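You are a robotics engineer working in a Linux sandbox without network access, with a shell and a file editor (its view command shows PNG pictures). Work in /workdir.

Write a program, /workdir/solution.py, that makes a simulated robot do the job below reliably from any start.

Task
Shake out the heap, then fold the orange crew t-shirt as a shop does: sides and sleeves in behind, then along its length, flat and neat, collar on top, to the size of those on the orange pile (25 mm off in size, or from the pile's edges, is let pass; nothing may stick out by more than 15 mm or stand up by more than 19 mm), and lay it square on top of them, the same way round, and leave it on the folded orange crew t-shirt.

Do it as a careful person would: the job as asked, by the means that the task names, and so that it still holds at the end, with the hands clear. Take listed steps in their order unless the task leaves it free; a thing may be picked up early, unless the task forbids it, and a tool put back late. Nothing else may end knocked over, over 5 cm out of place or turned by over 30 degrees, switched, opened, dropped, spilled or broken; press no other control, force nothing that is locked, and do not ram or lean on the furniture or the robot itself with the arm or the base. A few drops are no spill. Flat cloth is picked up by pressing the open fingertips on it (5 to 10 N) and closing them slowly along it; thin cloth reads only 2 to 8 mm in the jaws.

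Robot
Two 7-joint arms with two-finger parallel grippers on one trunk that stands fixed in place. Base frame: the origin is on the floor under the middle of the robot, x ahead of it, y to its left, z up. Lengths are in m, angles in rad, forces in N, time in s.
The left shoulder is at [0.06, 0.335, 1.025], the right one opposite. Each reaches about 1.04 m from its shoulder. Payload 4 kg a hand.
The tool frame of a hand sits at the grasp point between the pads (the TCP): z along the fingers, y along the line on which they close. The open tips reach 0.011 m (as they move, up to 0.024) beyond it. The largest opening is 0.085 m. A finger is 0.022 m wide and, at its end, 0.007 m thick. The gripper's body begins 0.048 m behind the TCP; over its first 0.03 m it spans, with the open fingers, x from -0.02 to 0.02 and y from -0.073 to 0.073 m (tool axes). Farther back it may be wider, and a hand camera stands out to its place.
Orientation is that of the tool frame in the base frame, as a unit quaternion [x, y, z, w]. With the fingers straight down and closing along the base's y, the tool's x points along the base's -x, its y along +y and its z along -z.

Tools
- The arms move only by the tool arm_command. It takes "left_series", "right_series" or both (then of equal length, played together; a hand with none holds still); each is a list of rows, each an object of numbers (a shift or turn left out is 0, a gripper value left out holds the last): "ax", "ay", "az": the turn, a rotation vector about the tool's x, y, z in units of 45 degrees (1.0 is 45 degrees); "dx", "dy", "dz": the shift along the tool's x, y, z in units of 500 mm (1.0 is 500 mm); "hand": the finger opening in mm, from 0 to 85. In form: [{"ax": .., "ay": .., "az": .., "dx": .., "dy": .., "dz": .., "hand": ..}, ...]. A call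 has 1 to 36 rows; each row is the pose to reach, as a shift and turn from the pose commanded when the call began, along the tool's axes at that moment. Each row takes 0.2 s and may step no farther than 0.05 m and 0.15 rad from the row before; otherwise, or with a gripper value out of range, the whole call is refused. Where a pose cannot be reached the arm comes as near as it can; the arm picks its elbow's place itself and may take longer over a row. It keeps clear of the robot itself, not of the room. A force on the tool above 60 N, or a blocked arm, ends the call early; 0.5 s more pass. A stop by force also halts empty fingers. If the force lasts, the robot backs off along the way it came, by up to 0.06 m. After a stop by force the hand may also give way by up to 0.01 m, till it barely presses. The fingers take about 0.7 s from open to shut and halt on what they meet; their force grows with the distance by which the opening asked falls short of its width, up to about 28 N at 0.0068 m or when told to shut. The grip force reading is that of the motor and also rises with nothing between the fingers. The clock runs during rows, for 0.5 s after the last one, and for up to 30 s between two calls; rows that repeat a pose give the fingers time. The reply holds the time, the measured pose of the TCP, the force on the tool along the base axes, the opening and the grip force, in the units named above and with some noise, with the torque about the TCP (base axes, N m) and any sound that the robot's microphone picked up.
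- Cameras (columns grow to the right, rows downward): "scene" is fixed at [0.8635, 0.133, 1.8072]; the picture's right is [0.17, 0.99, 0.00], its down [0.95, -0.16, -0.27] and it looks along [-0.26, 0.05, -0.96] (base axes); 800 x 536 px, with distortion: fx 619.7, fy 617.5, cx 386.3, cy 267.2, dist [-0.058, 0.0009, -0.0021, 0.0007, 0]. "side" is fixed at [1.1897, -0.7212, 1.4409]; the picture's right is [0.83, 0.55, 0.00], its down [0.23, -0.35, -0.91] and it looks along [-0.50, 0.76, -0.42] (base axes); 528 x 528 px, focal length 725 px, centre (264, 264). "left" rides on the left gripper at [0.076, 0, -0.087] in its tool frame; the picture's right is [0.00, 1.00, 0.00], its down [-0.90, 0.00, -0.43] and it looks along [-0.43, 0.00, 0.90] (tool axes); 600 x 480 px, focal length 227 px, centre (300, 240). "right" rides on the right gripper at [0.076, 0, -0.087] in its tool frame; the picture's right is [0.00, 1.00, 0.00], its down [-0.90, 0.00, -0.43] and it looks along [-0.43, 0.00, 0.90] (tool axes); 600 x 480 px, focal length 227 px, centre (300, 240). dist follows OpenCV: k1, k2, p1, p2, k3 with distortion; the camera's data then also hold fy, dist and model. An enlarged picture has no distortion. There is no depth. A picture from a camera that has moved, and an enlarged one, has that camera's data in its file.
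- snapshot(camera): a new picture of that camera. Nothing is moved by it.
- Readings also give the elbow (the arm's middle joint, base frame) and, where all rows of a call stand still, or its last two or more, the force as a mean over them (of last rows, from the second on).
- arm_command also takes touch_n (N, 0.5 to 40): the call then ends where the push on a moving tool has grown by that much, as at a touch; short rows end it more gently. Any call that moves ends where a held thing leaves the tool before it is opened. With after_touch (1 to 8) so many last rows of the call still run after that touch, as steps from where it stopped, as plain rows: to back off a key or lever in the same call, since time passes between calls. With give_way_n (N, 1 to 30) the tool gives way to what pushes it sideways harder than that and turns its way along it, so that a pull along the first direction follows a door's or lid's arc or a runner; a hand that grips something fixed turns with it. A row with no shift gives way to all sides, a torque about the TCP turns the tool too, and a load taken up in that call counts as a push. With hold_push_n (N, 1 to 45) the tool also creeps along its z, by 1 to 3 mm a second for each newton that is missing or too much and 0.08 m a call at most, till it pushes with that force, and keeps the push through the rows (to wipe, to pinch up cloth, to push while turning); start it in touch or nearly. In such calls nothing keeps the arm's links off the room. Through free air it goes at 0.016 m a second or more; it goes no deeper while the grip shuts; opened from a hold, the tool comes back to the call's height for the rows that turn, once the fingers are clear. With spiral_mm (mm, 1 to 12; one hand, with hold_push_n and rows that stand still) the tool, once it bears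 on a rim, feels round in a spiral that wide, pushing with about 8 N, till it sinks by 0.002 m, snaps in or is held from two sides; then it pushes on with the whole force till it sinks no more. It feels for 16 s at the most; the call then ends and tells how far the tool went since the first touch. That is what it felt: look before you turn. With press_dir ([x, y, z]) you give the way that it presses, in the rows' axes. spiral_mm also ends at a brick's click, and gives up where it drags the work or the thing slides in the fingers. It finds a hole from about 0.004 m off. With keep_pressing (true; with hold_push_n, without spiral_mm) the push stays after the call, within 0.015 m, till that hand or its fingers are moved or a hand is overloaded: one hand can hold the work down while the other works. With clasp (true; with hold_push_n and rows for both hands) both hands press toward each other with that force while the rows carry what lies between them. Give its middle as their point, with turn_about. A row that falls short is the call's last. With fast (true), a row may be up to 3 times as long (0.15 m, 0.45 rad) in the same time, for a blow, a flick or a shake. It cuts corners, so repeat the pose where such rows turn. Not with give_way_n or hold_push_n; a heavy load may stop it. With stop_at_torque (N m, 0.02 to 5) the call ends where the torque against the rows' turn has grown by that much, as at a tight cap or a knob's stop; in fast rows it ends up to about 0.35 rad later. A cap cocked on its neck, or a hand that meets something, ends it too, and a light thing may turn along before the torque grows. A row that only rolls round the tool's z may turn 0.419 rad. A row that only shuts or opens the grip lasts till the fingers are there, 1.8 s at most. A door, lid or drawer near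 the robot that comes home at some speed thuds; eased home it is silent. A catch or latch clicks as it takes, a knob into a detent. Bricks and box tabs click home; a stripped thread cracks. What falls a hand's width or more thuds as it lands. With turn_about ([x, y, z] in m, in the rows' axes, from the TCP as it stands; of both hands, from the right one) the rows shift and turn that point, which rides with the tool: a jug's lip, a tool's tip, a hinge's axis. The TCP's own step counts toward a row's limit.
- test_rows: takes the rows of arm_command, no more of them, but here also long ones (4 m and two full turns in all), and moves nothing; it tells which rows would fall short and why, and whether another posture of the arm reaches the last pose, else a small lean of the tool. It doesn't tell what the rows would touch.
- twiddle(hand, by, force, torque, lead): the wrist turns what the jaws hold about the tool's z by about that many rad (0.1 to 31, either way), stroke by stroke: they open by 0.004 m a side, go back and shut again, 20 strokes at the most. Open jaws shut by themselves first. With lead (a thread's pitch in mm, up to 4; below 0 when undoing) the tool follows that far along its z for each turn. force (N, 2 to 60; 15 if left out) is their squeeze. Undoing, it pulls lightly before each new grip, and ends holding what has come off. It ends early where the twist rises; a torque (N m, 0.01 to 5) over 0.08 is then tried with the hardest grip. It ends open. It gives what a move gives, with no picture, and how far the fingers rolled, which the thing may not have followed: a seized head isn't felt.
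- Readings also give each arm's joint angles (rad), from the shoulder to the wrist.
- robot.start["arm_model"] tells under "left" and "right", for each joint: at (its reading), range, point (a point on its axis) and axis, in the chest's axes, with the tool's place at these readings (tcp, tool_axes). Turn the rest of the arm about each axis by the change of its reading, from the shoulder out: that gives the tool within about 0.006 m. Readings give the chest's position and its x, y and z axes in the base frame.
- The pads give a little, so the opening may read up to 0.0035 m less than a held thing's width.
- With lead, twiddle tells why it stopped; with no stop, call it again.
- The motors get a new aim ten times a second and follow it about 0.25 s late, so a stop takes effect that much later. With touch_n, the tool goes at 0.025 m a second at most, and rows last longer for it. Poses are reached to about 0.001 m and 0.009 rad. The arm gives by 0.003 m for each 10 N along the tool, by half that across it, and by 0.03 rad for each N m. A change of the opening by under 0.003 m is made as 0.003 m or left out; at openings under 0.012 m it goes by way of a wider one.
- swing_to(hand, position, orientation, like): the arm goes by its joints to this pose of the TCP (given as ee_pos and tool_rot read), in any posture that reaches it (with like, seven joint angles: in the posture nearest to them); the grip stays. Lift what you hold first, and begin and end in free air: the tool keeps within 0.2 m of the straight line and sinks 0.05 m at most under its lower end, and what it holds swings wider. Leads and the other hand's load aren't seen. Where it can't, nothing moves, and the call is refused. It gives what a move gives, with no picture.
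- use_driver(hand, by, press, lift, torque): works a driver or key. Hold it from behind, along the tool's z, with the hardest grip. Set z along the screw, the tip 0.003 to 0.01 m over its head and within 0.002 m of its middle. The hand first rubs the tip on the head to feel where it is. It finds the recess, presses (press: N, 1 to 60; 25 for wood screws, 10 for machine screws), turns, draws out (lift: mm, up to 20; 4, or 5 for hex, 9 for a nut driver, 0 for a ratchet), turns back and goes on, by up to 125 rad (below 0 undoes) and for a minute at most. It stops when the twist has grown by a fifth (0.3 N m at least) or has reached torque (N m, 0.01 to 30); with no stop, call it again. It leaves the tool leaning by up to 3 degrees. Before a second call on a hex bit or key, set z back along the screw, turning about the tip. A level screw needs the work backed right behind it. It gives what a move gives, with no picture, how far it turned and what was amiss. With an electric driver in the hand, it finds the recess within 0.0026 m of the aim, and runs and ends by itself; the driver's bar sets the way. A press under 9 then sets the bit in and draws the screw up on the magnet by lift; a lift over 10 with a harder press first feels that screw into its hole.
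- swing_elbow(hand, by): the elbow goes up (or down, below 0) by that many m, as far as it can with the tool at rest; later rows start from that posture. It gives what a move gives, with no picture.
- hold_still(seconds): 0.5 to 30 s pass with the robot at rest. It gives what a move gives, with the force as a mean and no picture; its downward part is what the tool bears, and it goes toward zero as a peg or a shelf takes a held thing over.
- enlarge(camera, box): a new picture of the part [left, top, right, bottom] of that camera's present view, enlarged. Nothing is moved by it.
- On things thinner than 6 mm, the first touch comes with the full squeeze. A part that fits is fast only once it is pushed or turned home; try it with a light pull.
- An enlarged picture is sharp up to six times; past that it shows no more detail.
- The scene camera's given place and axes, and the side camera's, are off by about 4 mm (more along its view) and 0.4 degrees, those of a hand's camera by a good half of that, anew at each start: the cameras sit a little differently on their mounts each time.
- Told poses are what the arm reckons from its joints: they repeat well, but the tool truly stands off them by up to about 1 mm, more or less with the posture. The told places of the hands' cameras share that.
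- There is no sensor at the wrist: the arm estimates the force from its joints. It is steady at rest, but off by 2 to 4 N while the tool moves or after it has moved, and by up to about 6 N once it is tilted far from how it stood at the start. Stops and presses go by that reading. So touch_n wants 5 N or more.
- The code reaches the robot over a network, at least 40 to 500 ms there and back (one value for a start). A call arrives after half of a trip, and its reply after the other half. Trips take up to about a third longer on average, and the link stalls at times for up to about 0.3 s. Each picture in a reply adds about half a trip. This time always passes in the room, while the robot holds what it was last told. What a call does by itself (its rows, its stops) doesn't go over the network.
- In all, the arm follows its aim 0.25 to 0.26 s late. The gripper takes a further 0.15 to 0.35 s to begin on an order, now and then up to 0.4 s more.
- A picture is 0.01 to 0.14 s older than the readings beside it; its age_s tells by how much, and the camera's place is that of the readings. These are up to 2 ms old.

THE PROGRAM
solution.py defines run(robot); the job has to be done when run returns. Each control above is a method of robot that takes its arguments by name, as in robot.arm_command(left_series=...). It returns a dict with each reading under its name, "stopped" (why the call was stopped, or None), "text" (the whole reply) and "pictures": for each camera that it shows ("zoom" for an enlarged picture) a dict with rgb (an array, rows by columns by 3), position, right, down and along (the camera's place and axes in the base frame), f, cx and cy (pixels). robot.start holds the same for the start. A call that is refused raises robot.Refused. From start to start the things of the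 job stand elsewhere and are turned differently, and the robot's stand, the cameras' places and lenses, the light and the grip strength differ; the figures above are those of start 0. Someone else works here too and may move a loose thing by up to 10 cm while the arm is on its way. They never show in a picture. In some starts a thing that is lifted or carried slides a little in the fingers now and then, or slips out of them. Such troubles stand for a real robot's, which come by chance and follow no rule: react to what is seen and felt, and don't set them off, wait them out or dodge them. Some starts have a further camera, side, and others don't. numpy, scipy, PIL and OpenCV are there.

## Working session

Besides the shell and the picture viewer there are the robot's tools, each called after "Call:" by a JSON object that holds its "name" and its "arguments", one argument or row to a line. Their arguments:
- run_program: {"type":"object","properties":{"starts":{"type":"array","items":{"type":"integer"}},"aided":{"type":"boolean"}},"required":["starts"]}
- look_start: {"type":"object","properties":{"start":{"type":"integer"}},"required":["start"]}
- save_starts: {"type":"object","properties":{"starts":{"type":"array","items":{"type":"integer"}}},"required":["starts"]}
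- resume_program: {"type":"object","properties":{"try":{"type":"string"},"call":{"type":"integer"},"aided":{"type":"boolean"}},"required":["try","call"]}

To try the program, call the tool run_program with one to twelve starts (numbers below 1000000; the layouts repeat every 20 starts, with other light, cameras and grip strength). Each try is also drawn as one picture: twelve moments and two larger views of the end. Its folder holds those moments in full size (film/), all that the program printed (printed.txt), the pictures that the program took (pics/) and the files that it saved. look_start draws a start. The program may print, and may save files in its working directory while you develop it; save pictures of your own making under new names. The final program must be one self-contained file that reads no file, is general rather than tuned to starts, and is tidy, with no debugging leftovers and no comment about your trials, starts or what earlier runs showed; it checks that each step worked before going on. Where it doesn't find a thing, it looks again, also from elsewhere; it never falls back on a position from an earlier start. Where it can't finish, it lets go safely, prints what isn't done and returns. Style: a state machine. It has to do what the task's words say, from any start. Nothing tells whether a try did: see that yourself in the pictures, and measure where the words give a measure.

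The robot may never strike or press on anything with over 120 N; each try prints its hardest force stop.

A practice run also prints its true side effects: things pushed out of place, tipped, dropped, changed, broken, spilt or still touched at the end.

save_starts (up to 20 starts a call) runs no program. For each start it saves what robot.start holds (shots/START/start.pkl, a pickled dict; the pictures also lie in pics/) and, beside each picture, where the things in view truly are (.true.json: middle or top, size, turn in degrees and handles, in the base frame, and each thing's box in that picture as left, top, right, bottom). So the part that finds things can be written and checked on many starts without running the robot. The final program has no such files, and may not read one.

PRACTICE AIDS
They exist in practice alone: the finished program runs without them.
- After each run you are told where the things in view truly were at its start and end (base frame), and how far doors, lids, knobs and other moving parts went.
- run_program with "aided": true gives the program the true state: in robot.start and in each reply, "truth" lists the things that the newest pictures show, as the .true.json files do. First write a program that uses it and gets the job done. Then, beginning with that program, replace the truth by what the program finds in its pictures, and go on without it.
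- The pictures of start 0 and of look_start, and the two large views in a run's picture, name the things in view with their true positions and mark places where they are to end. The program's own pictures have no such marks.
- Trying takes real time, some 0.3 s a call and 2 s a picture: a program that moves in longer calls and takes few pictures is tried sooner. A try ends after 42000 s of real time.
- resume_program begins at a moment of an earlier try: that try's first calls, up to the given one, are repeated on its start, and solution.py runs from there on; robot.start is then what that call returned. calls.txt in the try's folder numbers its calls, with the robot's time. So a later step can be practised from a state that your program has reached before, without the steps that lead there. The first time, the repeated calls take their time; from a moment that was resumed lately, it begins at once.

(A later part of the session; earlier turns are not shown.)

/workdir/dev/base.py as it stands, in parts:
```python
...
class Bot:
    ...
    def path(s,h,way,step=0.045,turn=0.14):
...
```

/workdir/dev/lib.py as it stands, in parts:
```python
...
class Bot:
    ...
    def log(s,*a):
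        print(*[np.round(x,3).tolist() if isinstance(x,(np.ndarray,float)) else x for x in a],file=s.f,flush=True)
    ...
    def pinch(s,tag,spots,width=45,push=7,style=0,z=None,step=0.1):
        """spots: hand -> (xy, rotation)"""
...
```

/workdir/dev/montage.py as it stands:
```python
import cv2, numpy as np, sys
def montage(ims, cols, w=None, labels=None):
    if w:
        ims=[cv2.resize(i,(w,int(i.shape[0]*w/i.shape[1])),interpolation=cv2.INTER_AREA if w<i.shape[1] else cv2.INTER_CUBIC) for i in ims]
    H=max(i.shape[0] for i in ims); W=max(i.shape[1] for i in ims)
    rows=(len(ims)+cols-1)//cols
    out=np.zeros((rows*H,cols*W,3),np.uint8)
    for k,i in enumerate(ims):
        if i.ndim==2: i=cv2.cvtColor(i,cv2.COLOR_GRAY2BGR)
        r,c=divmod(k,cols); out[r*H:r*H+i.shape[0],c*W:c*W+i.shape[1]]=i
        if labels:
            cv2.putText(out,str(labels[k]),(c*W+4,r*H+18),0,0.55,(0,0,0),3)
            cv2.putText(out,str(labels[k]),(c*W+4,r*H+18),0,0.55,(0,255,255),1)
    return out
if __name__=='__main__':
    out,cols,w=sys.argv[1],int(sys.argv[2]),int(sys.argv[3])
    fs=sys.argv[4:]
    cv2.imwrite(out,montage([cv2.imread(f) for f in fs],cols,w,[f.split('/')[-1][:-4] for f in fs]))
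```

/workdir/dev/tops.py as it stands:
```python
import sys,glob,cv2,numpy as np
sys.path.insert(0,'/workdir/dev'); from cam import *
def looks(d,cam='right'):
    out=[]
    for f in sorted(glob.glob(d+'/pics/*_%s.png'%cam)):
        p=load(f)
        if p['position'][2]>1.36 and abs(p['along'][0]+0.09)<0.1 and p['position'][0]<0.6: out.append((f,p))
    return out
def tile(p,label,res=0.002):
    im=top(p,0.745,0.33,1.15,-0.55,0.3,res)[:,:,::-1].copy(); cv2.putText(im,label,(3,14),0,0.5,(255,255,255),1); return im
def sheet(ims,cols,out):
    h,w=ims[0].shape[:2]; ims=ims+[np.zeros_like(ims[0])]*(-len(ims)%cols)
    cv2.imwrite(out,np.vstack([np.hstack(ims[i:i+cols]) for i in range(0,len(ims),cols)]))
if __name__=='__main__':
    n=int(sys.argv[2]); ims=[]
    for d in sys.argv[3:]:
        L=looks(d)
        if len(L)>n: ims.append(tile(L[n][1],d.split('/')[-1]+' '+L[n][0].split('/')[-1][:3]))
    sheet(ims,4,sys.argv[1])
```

View /workdir/view/a.png

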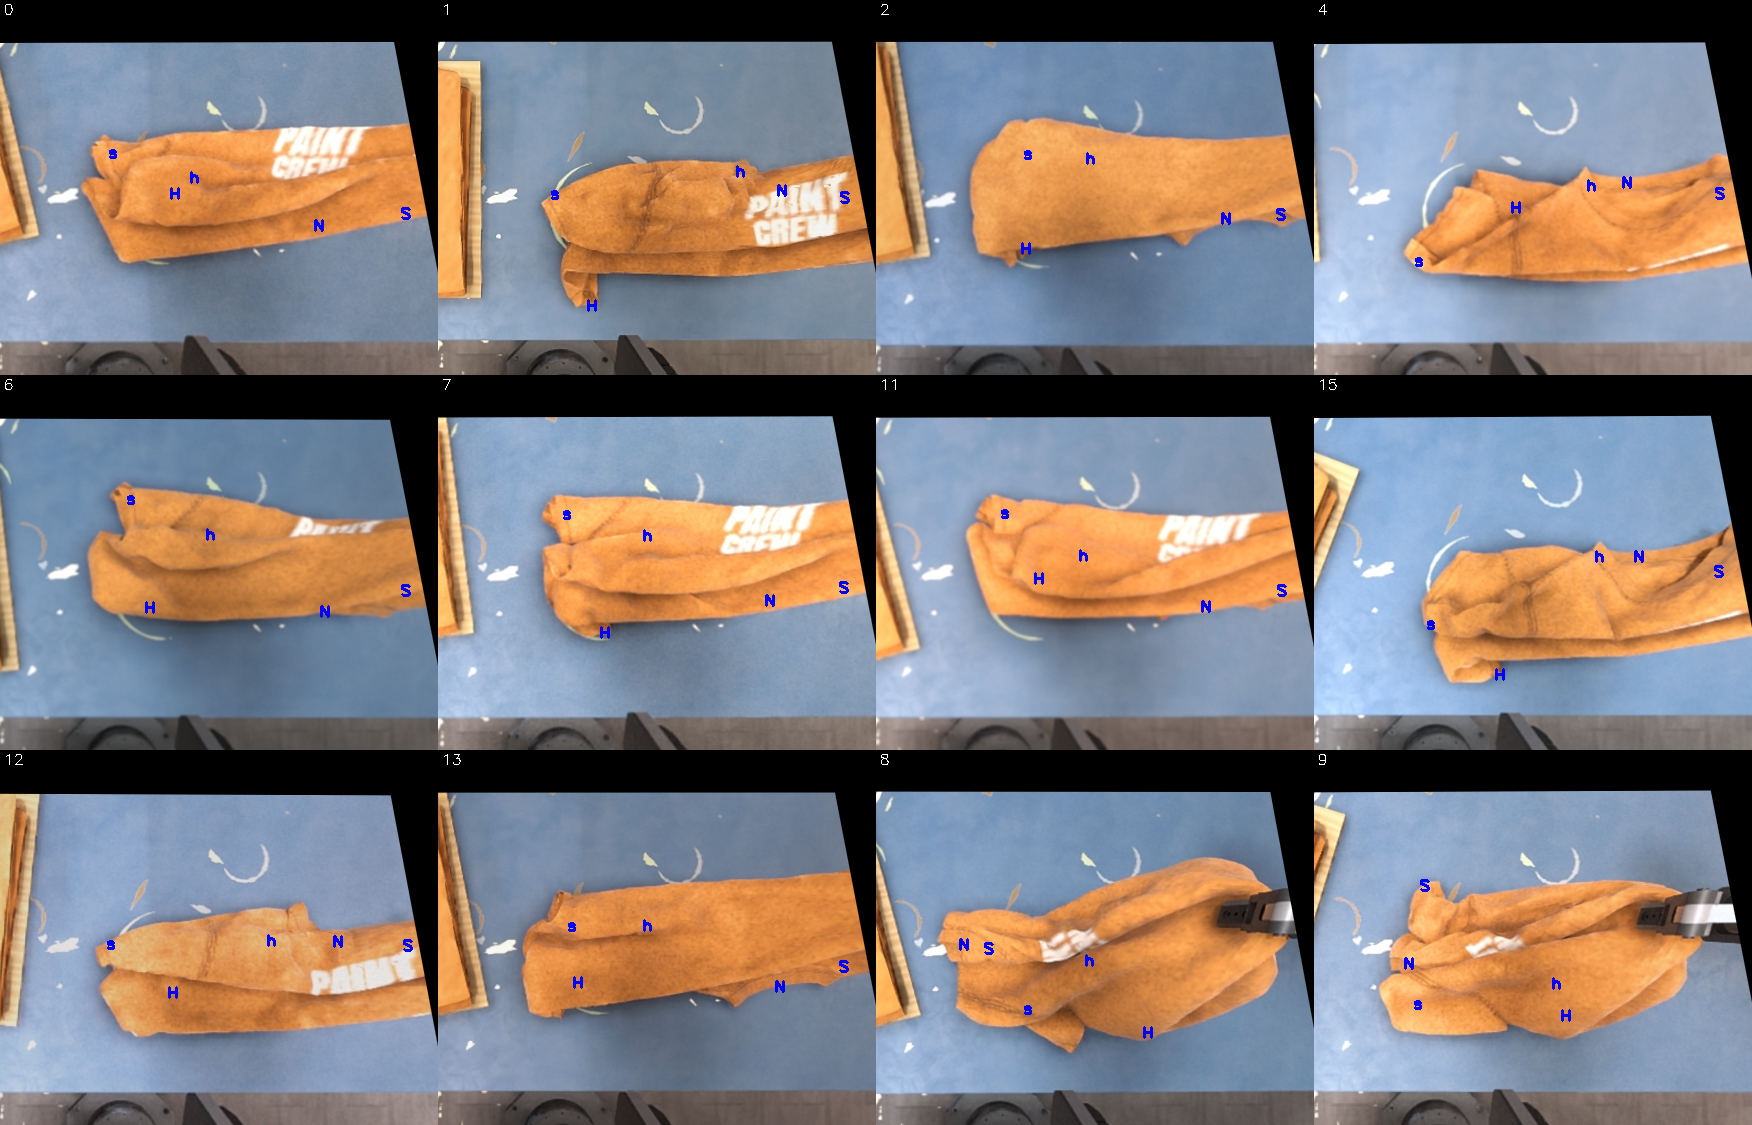

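```bash
cd /workdir; P=runs/007_start15/pics; Q=runs/007_start4/pics; rm view/a.png; python3 dev/montage.py view/a.png 3 560 $P/{060_zoom,068_left,069_right,071_scene,086_scene}.png $Q/{060_side,087_side}.png runs/007_start1/pics/{060_side,087_side}.png
```

```text
[ WARN:0@0.105] global loadsave.cpp:275 findDecoder imread_('runs/007_start1/pics/060_side.png'): can't open/read file: check file path/integrity
Traceback (most recent call last):
  File "/workdir/dev/montage.py", line 18, in <module>
    cv2.imwrite(out,montage([cv2.imread(f) for f in fs],cols,w,[f.split('/')[-1][:-4] for f in fs]))
                    ~~~~~~~^^^^^^^^^^^^^^^^^^^^^^^^^^^^^^^^^^^^^^^^^^^^^^^^^^^^^^^^^^^^^^^^^^^^^^^^
  File "/workdir/dev/montage.py", line 4, in montage
    ims=[cv2.resize(i,(w,int(i.shape[0]*w/i.shape[1])),interpolation=cv2.INTER_AREA if w<i.shape[1] else cv2.INTER_CUBIC) for i in ims]
                             ^^^^^^^
AttributeError: 'NoneType' object has no attribute 'shape'
```

View /workdir/view/a.png

```text
The path /workdir/view/a.png does not exist. Please provide a valid path.
```

```bash
cd /workdir; sed -i 's/    fs=sys.argv\[4:\]/    import os; fs=[f for f in sys.argv[4:] if os.path.exists(f)]/' dev/montage.py; P=runs/007_start15/pics; Q=runs/007_start4/pics; python3 dev/montage.py view/a.png 3 560 $P/{060_zoom,068_left,069_right,071_scene,086_scene}.png $Q/{060_side,087_side}.png $P/{079_right,080_left}.png
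```

```text
(no output)
```

View /workdir/view/a.png

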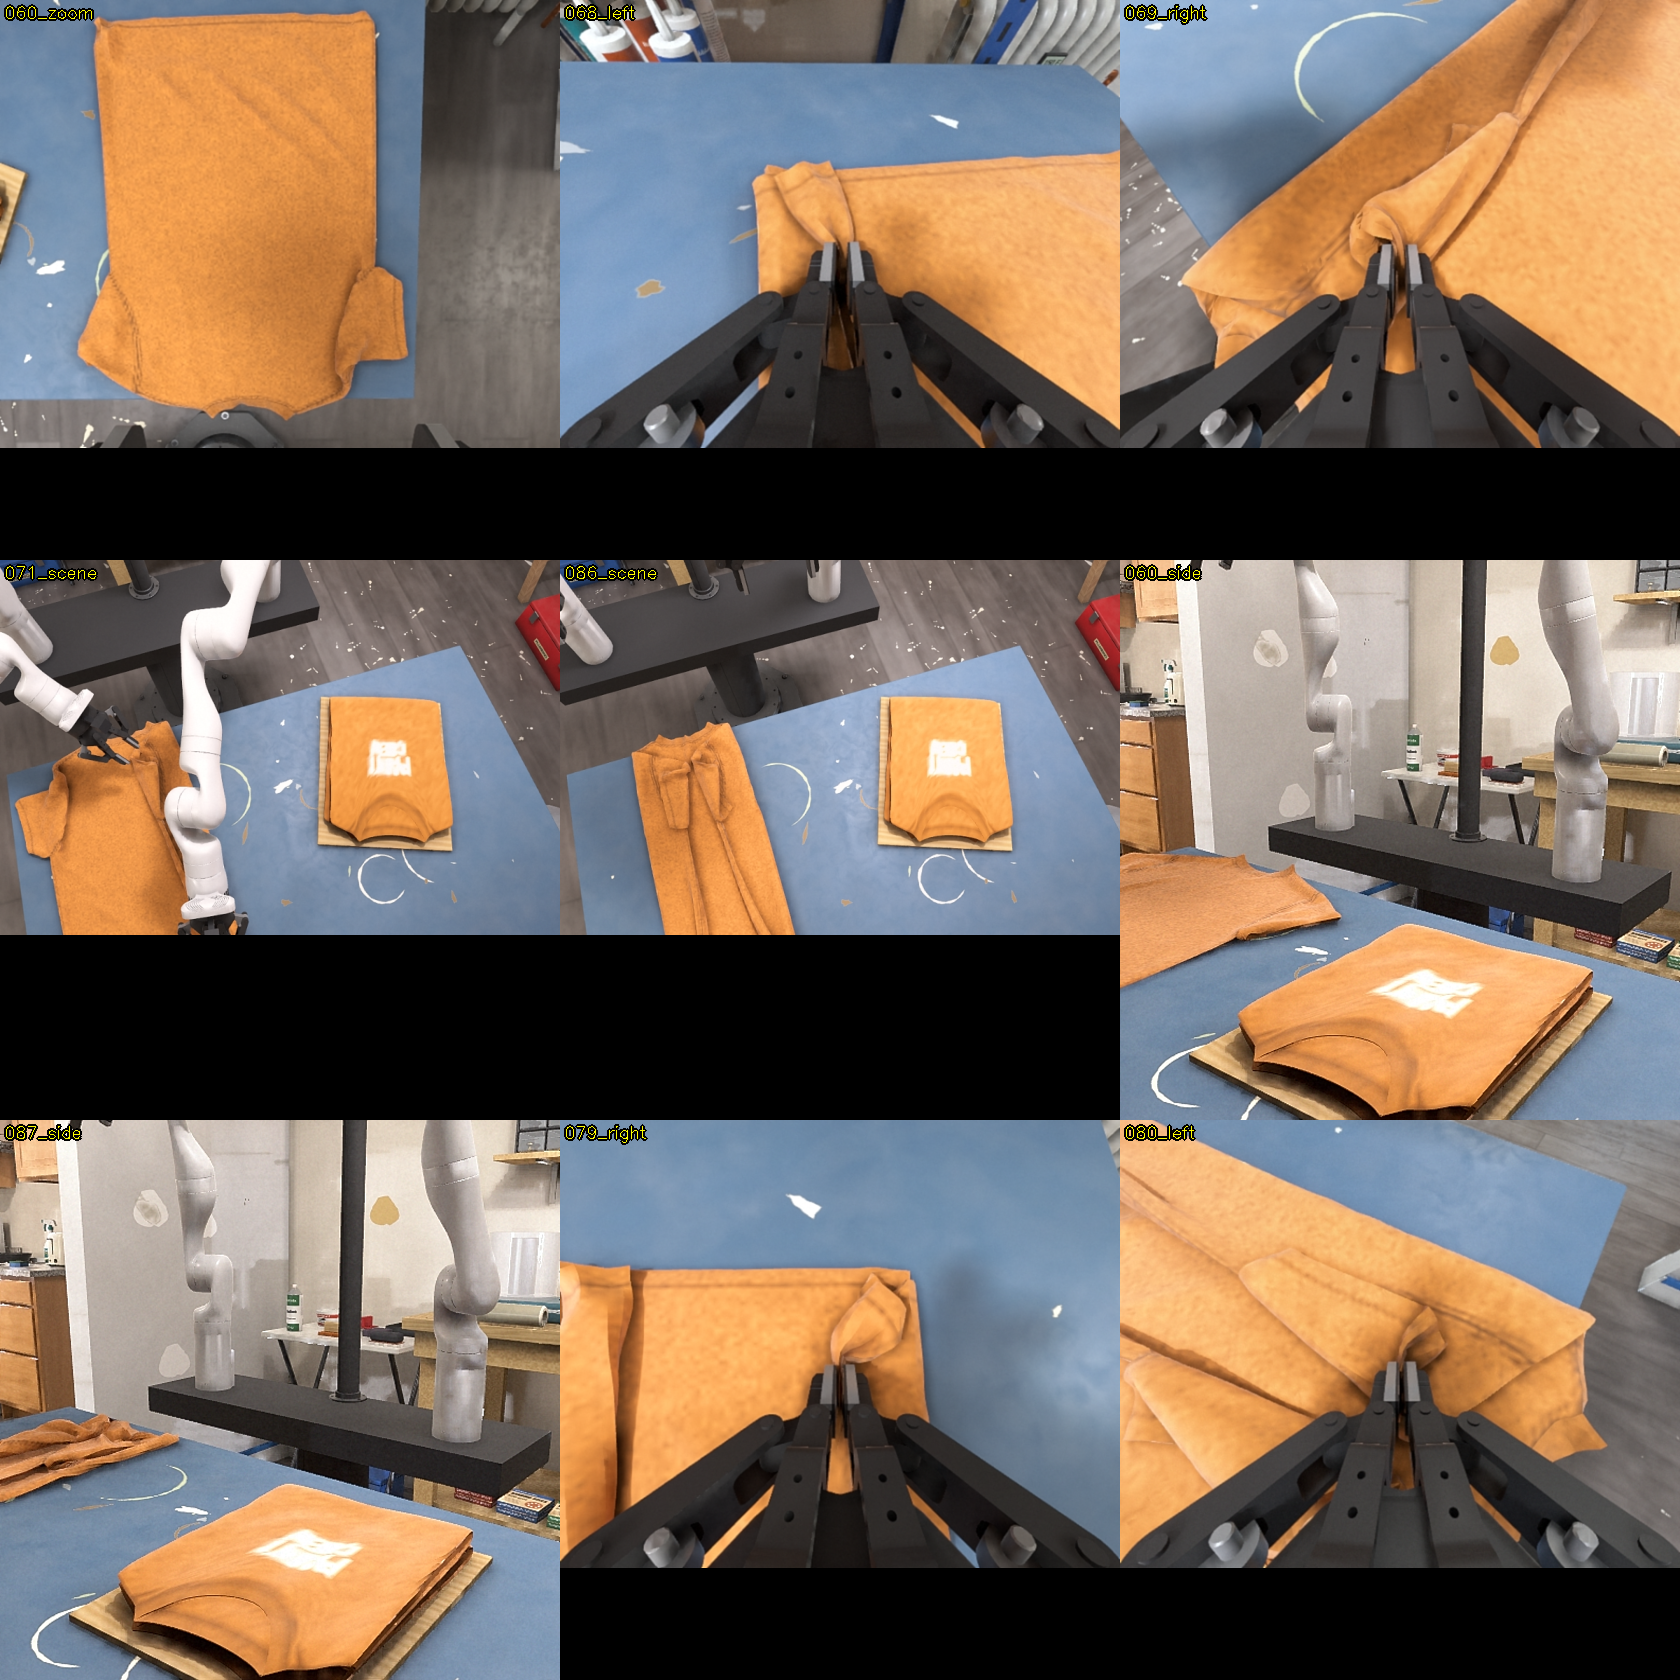

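```bash
cd /workdir; python3 - <<'EOF'
import re
for k in (0,1,2,4,6,7,8,9,11,12,13,15):
    L=open(f'runs/007_start{k}/log.txt').read().split('\n'); print(k,L[3]); H=[l for l in L if l.startswith('#')]
    def P(l):
        m=re.match(r'#(\d+) (.*) t ([\d.]+) wall (\d+) L (\[.*?\]) ([\d.]+) ([\d.]+) \[.*?\] R (\[.*?\]) ([\d.]+) ([\d.]+)',l); return m.groups()
    H=[P(l) for l in H]; out=[]
    for a,b,c in zip(H,H[1:],H[2:]):
        if 'pinch' in b[1]: out.append('%s %.1fs %s/%s>%s/%s'%(b[1].split()[0],float(b[2])-float(a[2]),*['-' if float(x)>20 else x for x in (b[5],b[8],c[5],c[8])]))
    print('   ','; '.join(out))
EOF
grep -h '  ! ' runs/007_*/log.txt | sed 's/[0-9.]\+/N/g' | cut -c1-150 | sort | uniq -c | sort -rn | head
```

```text
0 corner hem v 45 7 0 edge S 0
    corner 3.7s -/3.6>-/3.6; take 7.8s 6.7/3.6>5.7/4.0; hem 7.5s 6.1/6.7>3.2/3.6; side 7.7s 5.3/7.6>4.8/4.8; side 8.6s 6.7/4.8>6.3/4.4; top 12.4s 6.7/6.1>3.2/0.0
1 corner sleeve h 35 7 2 fling T 1
    corner 8.0s -/4.1>-/3.6; take 8.0s 5.3/3.6>3.1/3.6; hem 7.4s 5.5/4.3>4.8/2.9; side 7.7s 6.0/6.0>5.3/3.6; side 7.6s 6.7/1.9>6.7/1.9; top 4.6s 0.0/2.4>0.0/1.9
2 corner sleeve  45 9 1 slow S 0
    corner 3.1s -/3.4>-/3.4; take 2.9s 4.6/3.4>4.6/3.4; hem 3.9s 6.1/2.7>5.3/2.7; side 2.9s 6.8/->6.5/-; side 4.0s -/4.6>-/4.6; top 6.0s 0.0/6.1>0.0/2.7
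4 corner sleeve v 55 7 2 fling T 0
    corner 4.5s -/3.2>-/3.2; take 8.3s 5.6/3.2>3.2/3.2; hem 9.9s 3.2/4.8>3.2/4.4; side 12.8s 6.5/6.8>6.5/6.5; side 13.8s 7.7/5.3>7.1/3.2; top 3.6s 0.0/0.0>0.0/0.0
6 corner hem h 45 9 2 edge T 1
    corner 8.3s -/5.6>-/3.7; take 8.1s 5.3/3.7>1.9/4.0; hem 4.5s 2.5/1.9>2.5/1.9; side 9.2s 3.7/6.8>3.7/6.5; top 8.7s 6.5/7.1>5.9/4.0
7 corner hem  35 6 0 away S 1
    corner 7.4s -/5.1>-/4.4; take 2.4s 1.5/4.4>1.1/4.4; hem 7.2s 6.1/2.5>5.5/2.1; side 7.2s 4.0/->4.0/-; side 11.7s 6.1/->3.6/-; top 11.8s 2.1/3.6>2.1/3.2
8 top low v 45 7 2 edge S 0
    take 4.0s 2.0/11.2>2.0/-; take 8.3s 2.0/4.8>2.0/3.2
9 top low h 45 7 1 away T 0
    take 2.9s 7.0/10.9>6.7/-; take 6.1s 6.4/7.0>6.4/7.0
11 corner sleeve v 35 9 1 fling S 1
    corner 3.3s -/3.6>-/3.6; take 6.0s 6.8/3.6>6.4/3.6; hem 6.0s 3.2/5.2>2.8/2.4; side 5.9s 3.6/5.6>3.6/2.8; side 2.8s 3.2/3.2>3.2/3.2; top 5.9s 3.2/6.4>2.8/3.2
12 corner neck v 55 9 0 edge S 0
    corner 8.3s -/4.4>-/2.8; take 7.8s 4.4/->3.9/-; hem 4.0s 8.7/->8.5/-
13 corner neck h 45 5 2 away T 0
    corner 8.2s -/5.9>-/3.5; take 4.0s 0.0/->0.0/-
15 corner sleeve v 45 7 0 slow T 1
    corner 8.4s -/3.2>-/3.2; take 7.8s 6.8/3.2>5.3/3.2; hem 8.7s 7.1/5.6>3.6/4.8; side 7.7s 6.8/7.7>6.8/6.8; side 8.8s 3.2/7.1>2.7/4.1; top 9.3s 6.8/6.5>2.0/4.4
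     12      ! stopped in row N (right hand): the force on the tool changed by as much as was asked; the commanded pose now lies on the row's line, as far alo
      6      ! stopped in row N (left hand): the force on the tool changed by as much as was asked; the commanded pose now lies on the row's line, as far alon
      3      ! right hand out of reach, approached as far as the arm can: row N (row N: the arm would meet the other arm; short by N m and N rad)
      2      ! left hand out of reach, approached as far as the arm can: row N (row N: the arm would meet the other arm; short by N m and N rad)
      1      ! stopped in row N (right hand): the held thing left the tool; the commanded pose is now the measured one
```

```bash
cd /workdir
cat > /tmp/t.py <<'EOF'
import sys,re,glob; sys.path.insert(0,'/workdir/dev')
from tops import *
ims=[]
for k in (0,1,2,4,6,12,13,15):
    d=f'runs/007_start{k}'; p=looks(d)[0][1]
    im=top(p,0.75,0.45,0.85,-0.2,0.2,0.001)[:,:,::-1].copy(); ims.append(im)
sheet(ims,4,'view/a.png')
for k in (0,1,2,4,6,7,8,9,11,12,13,15):
    d=f'runs/007_start{k}'; p=looks(d,'left')[0][1]
    im=top(p,0.75,0.3,1.25,-0.55,0.85,0.002); hsv=cv2.cvtColor(cv2.GaussianBlur(im,(0,0),1),cv2.COLOR_RGB2HSV_FULL).astype(float)*[360/256,1/255,1/255]
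    at=lambda x,y:np.round(np.median(hsv[int((1.25-x)/.002)-6:int((1.25-x)/.002)+6,int((.85-y)/.002)-6:int((.85-y)/.002)+6].reshape(-1,3),0),2)
    print(k,'heap',at(.65,0.0),'pile',at(.58,.45),'table',at(.9,-.2),'floor',at(.33,.7))
EOF
python3 /tmp/t.py
```

```text
0 heap [32.34  0.58  1.  ] pile [36.56  0.53  1.  ] table [212.34   0.26   0.7 ] floor [18.28  0.17  0.53]
1 heap [29.53  0.65  0.93] pile [33.75  0.57  0.98] table [209.53   0.25   0.62] floor [21.09  0.19  0.49]
2 heap [30.94  0.6   0.97] pile [33.75  0.56  0.96] table [212.34   0.35   0.67] floor [0.   0.07 0.44]
4 heap [29.53  0.6   0.91] pile [39.38  0.43  0.95] table [213.75   0.25   0.68] floor [16.88  0.16  0.57]
6 heap [29.53  0.64  0.95] pile [32.34  0.62  0.99] table [210.94   0.36   0.65] floor [15.47  0.07  0.44]
7 heap [32.34  0.6   1.  ] pile [36.56  0.53  1.  ] table [212.34   0.28   0.72] floor [16.88  0.15  0.49]
8 heap [30.94  0.62  1.  ] pile [33.75  0.61  1.  ] table [212.34   0.34   0.67] floor [14.06  0.11  0.46]
9 heap [35.16  0.47  0.92] pile [40.78  0.41  0.92] table [213.75   0.26   0.68] floor [18.28  0.17  0.52]
11 heap [37.97  0.54  1.  ] pile [46.41  0.46  1.  ] table [213.75   0.27   0.75] floor [15.47  0.17  0.62]
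12 heap [33.05  0.49  0.91] pile [43.59  0.36  0.9 ] table [216.56   0.28   0.75] floor [4.22 0.11 0.55]
13 heap [28.12  0.66  0.89] pile [32.34  0.59  0.91] table [215.16   0.26   0.56] floor [15.47  0.18  0.43]
15 heap [32.34  0.58  0.99] pile [42.19  0.46  1.  ] table [212.34   0.35   0.79] floor [7.03 0.07 0.53]
```

View /workdir/view/a.png

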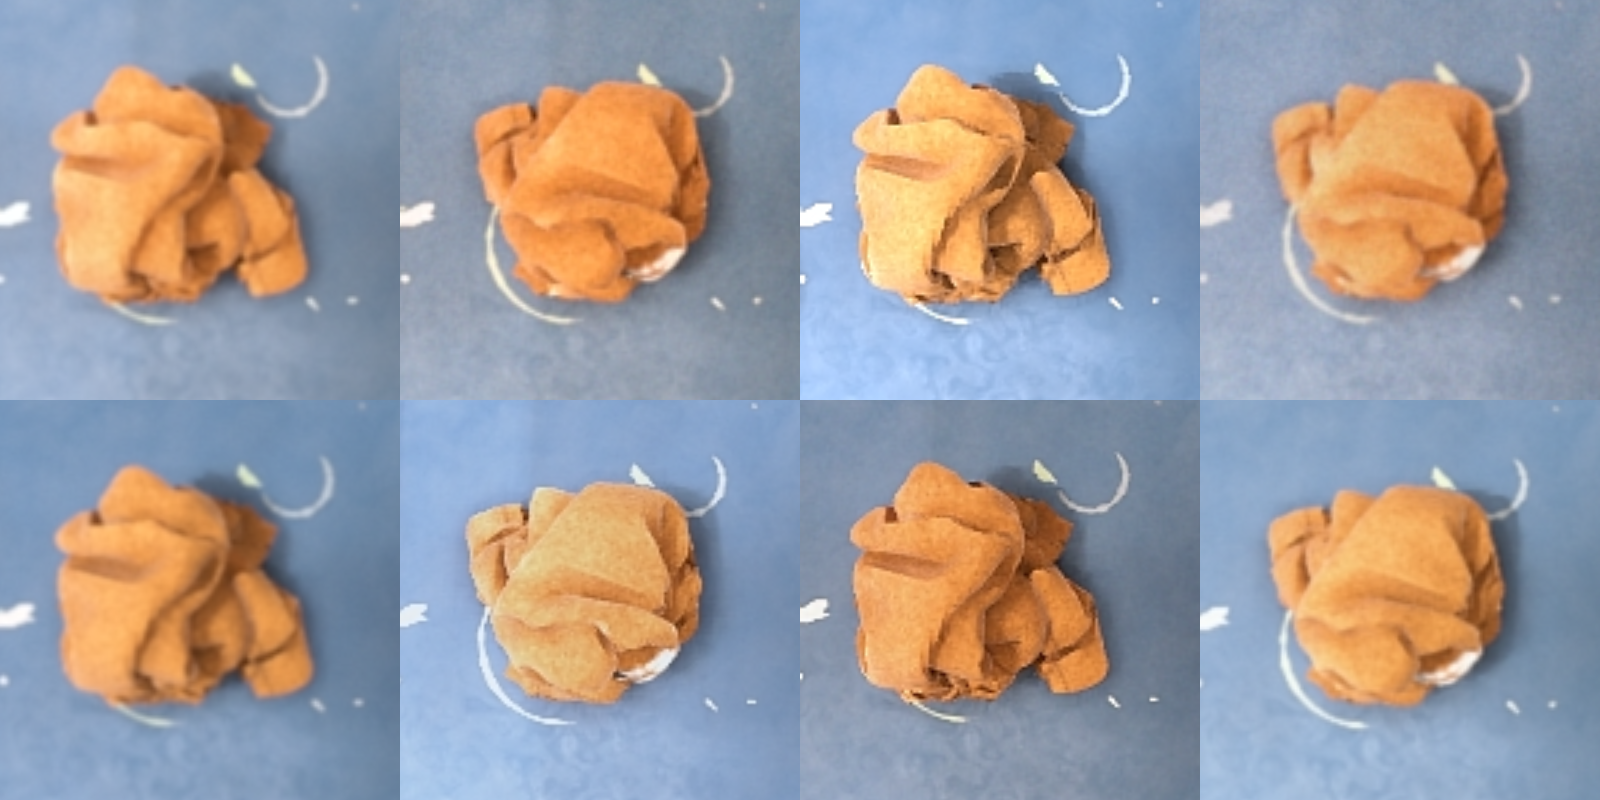

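```bash
cd /workdir && ls && wc dev/*
```

```text
dev
pics
runs
shots
solution.py
start0
view
   51   163  2547 dev/base.py
   27    69  1317 dev/cam.py
   12    24   588 dev/e1.py
   26    77  1801 dev/e2.py
   80   186  5040 dev/e3.py
  117   347  7396 dev/e4.py
  159   552 10727 dev/e5.py
   30    82  1560 dev/kin.py
    3    46   258 dev/lg.sh
  183   660  9648 dev/lib.py
    2    34   190 dev/lj.sh
   40   148  2655 dev/mock0.py
   18    70   974 dev/montage.py
   19    55   890 dev/tops.py
  767  2513 45591 total
```

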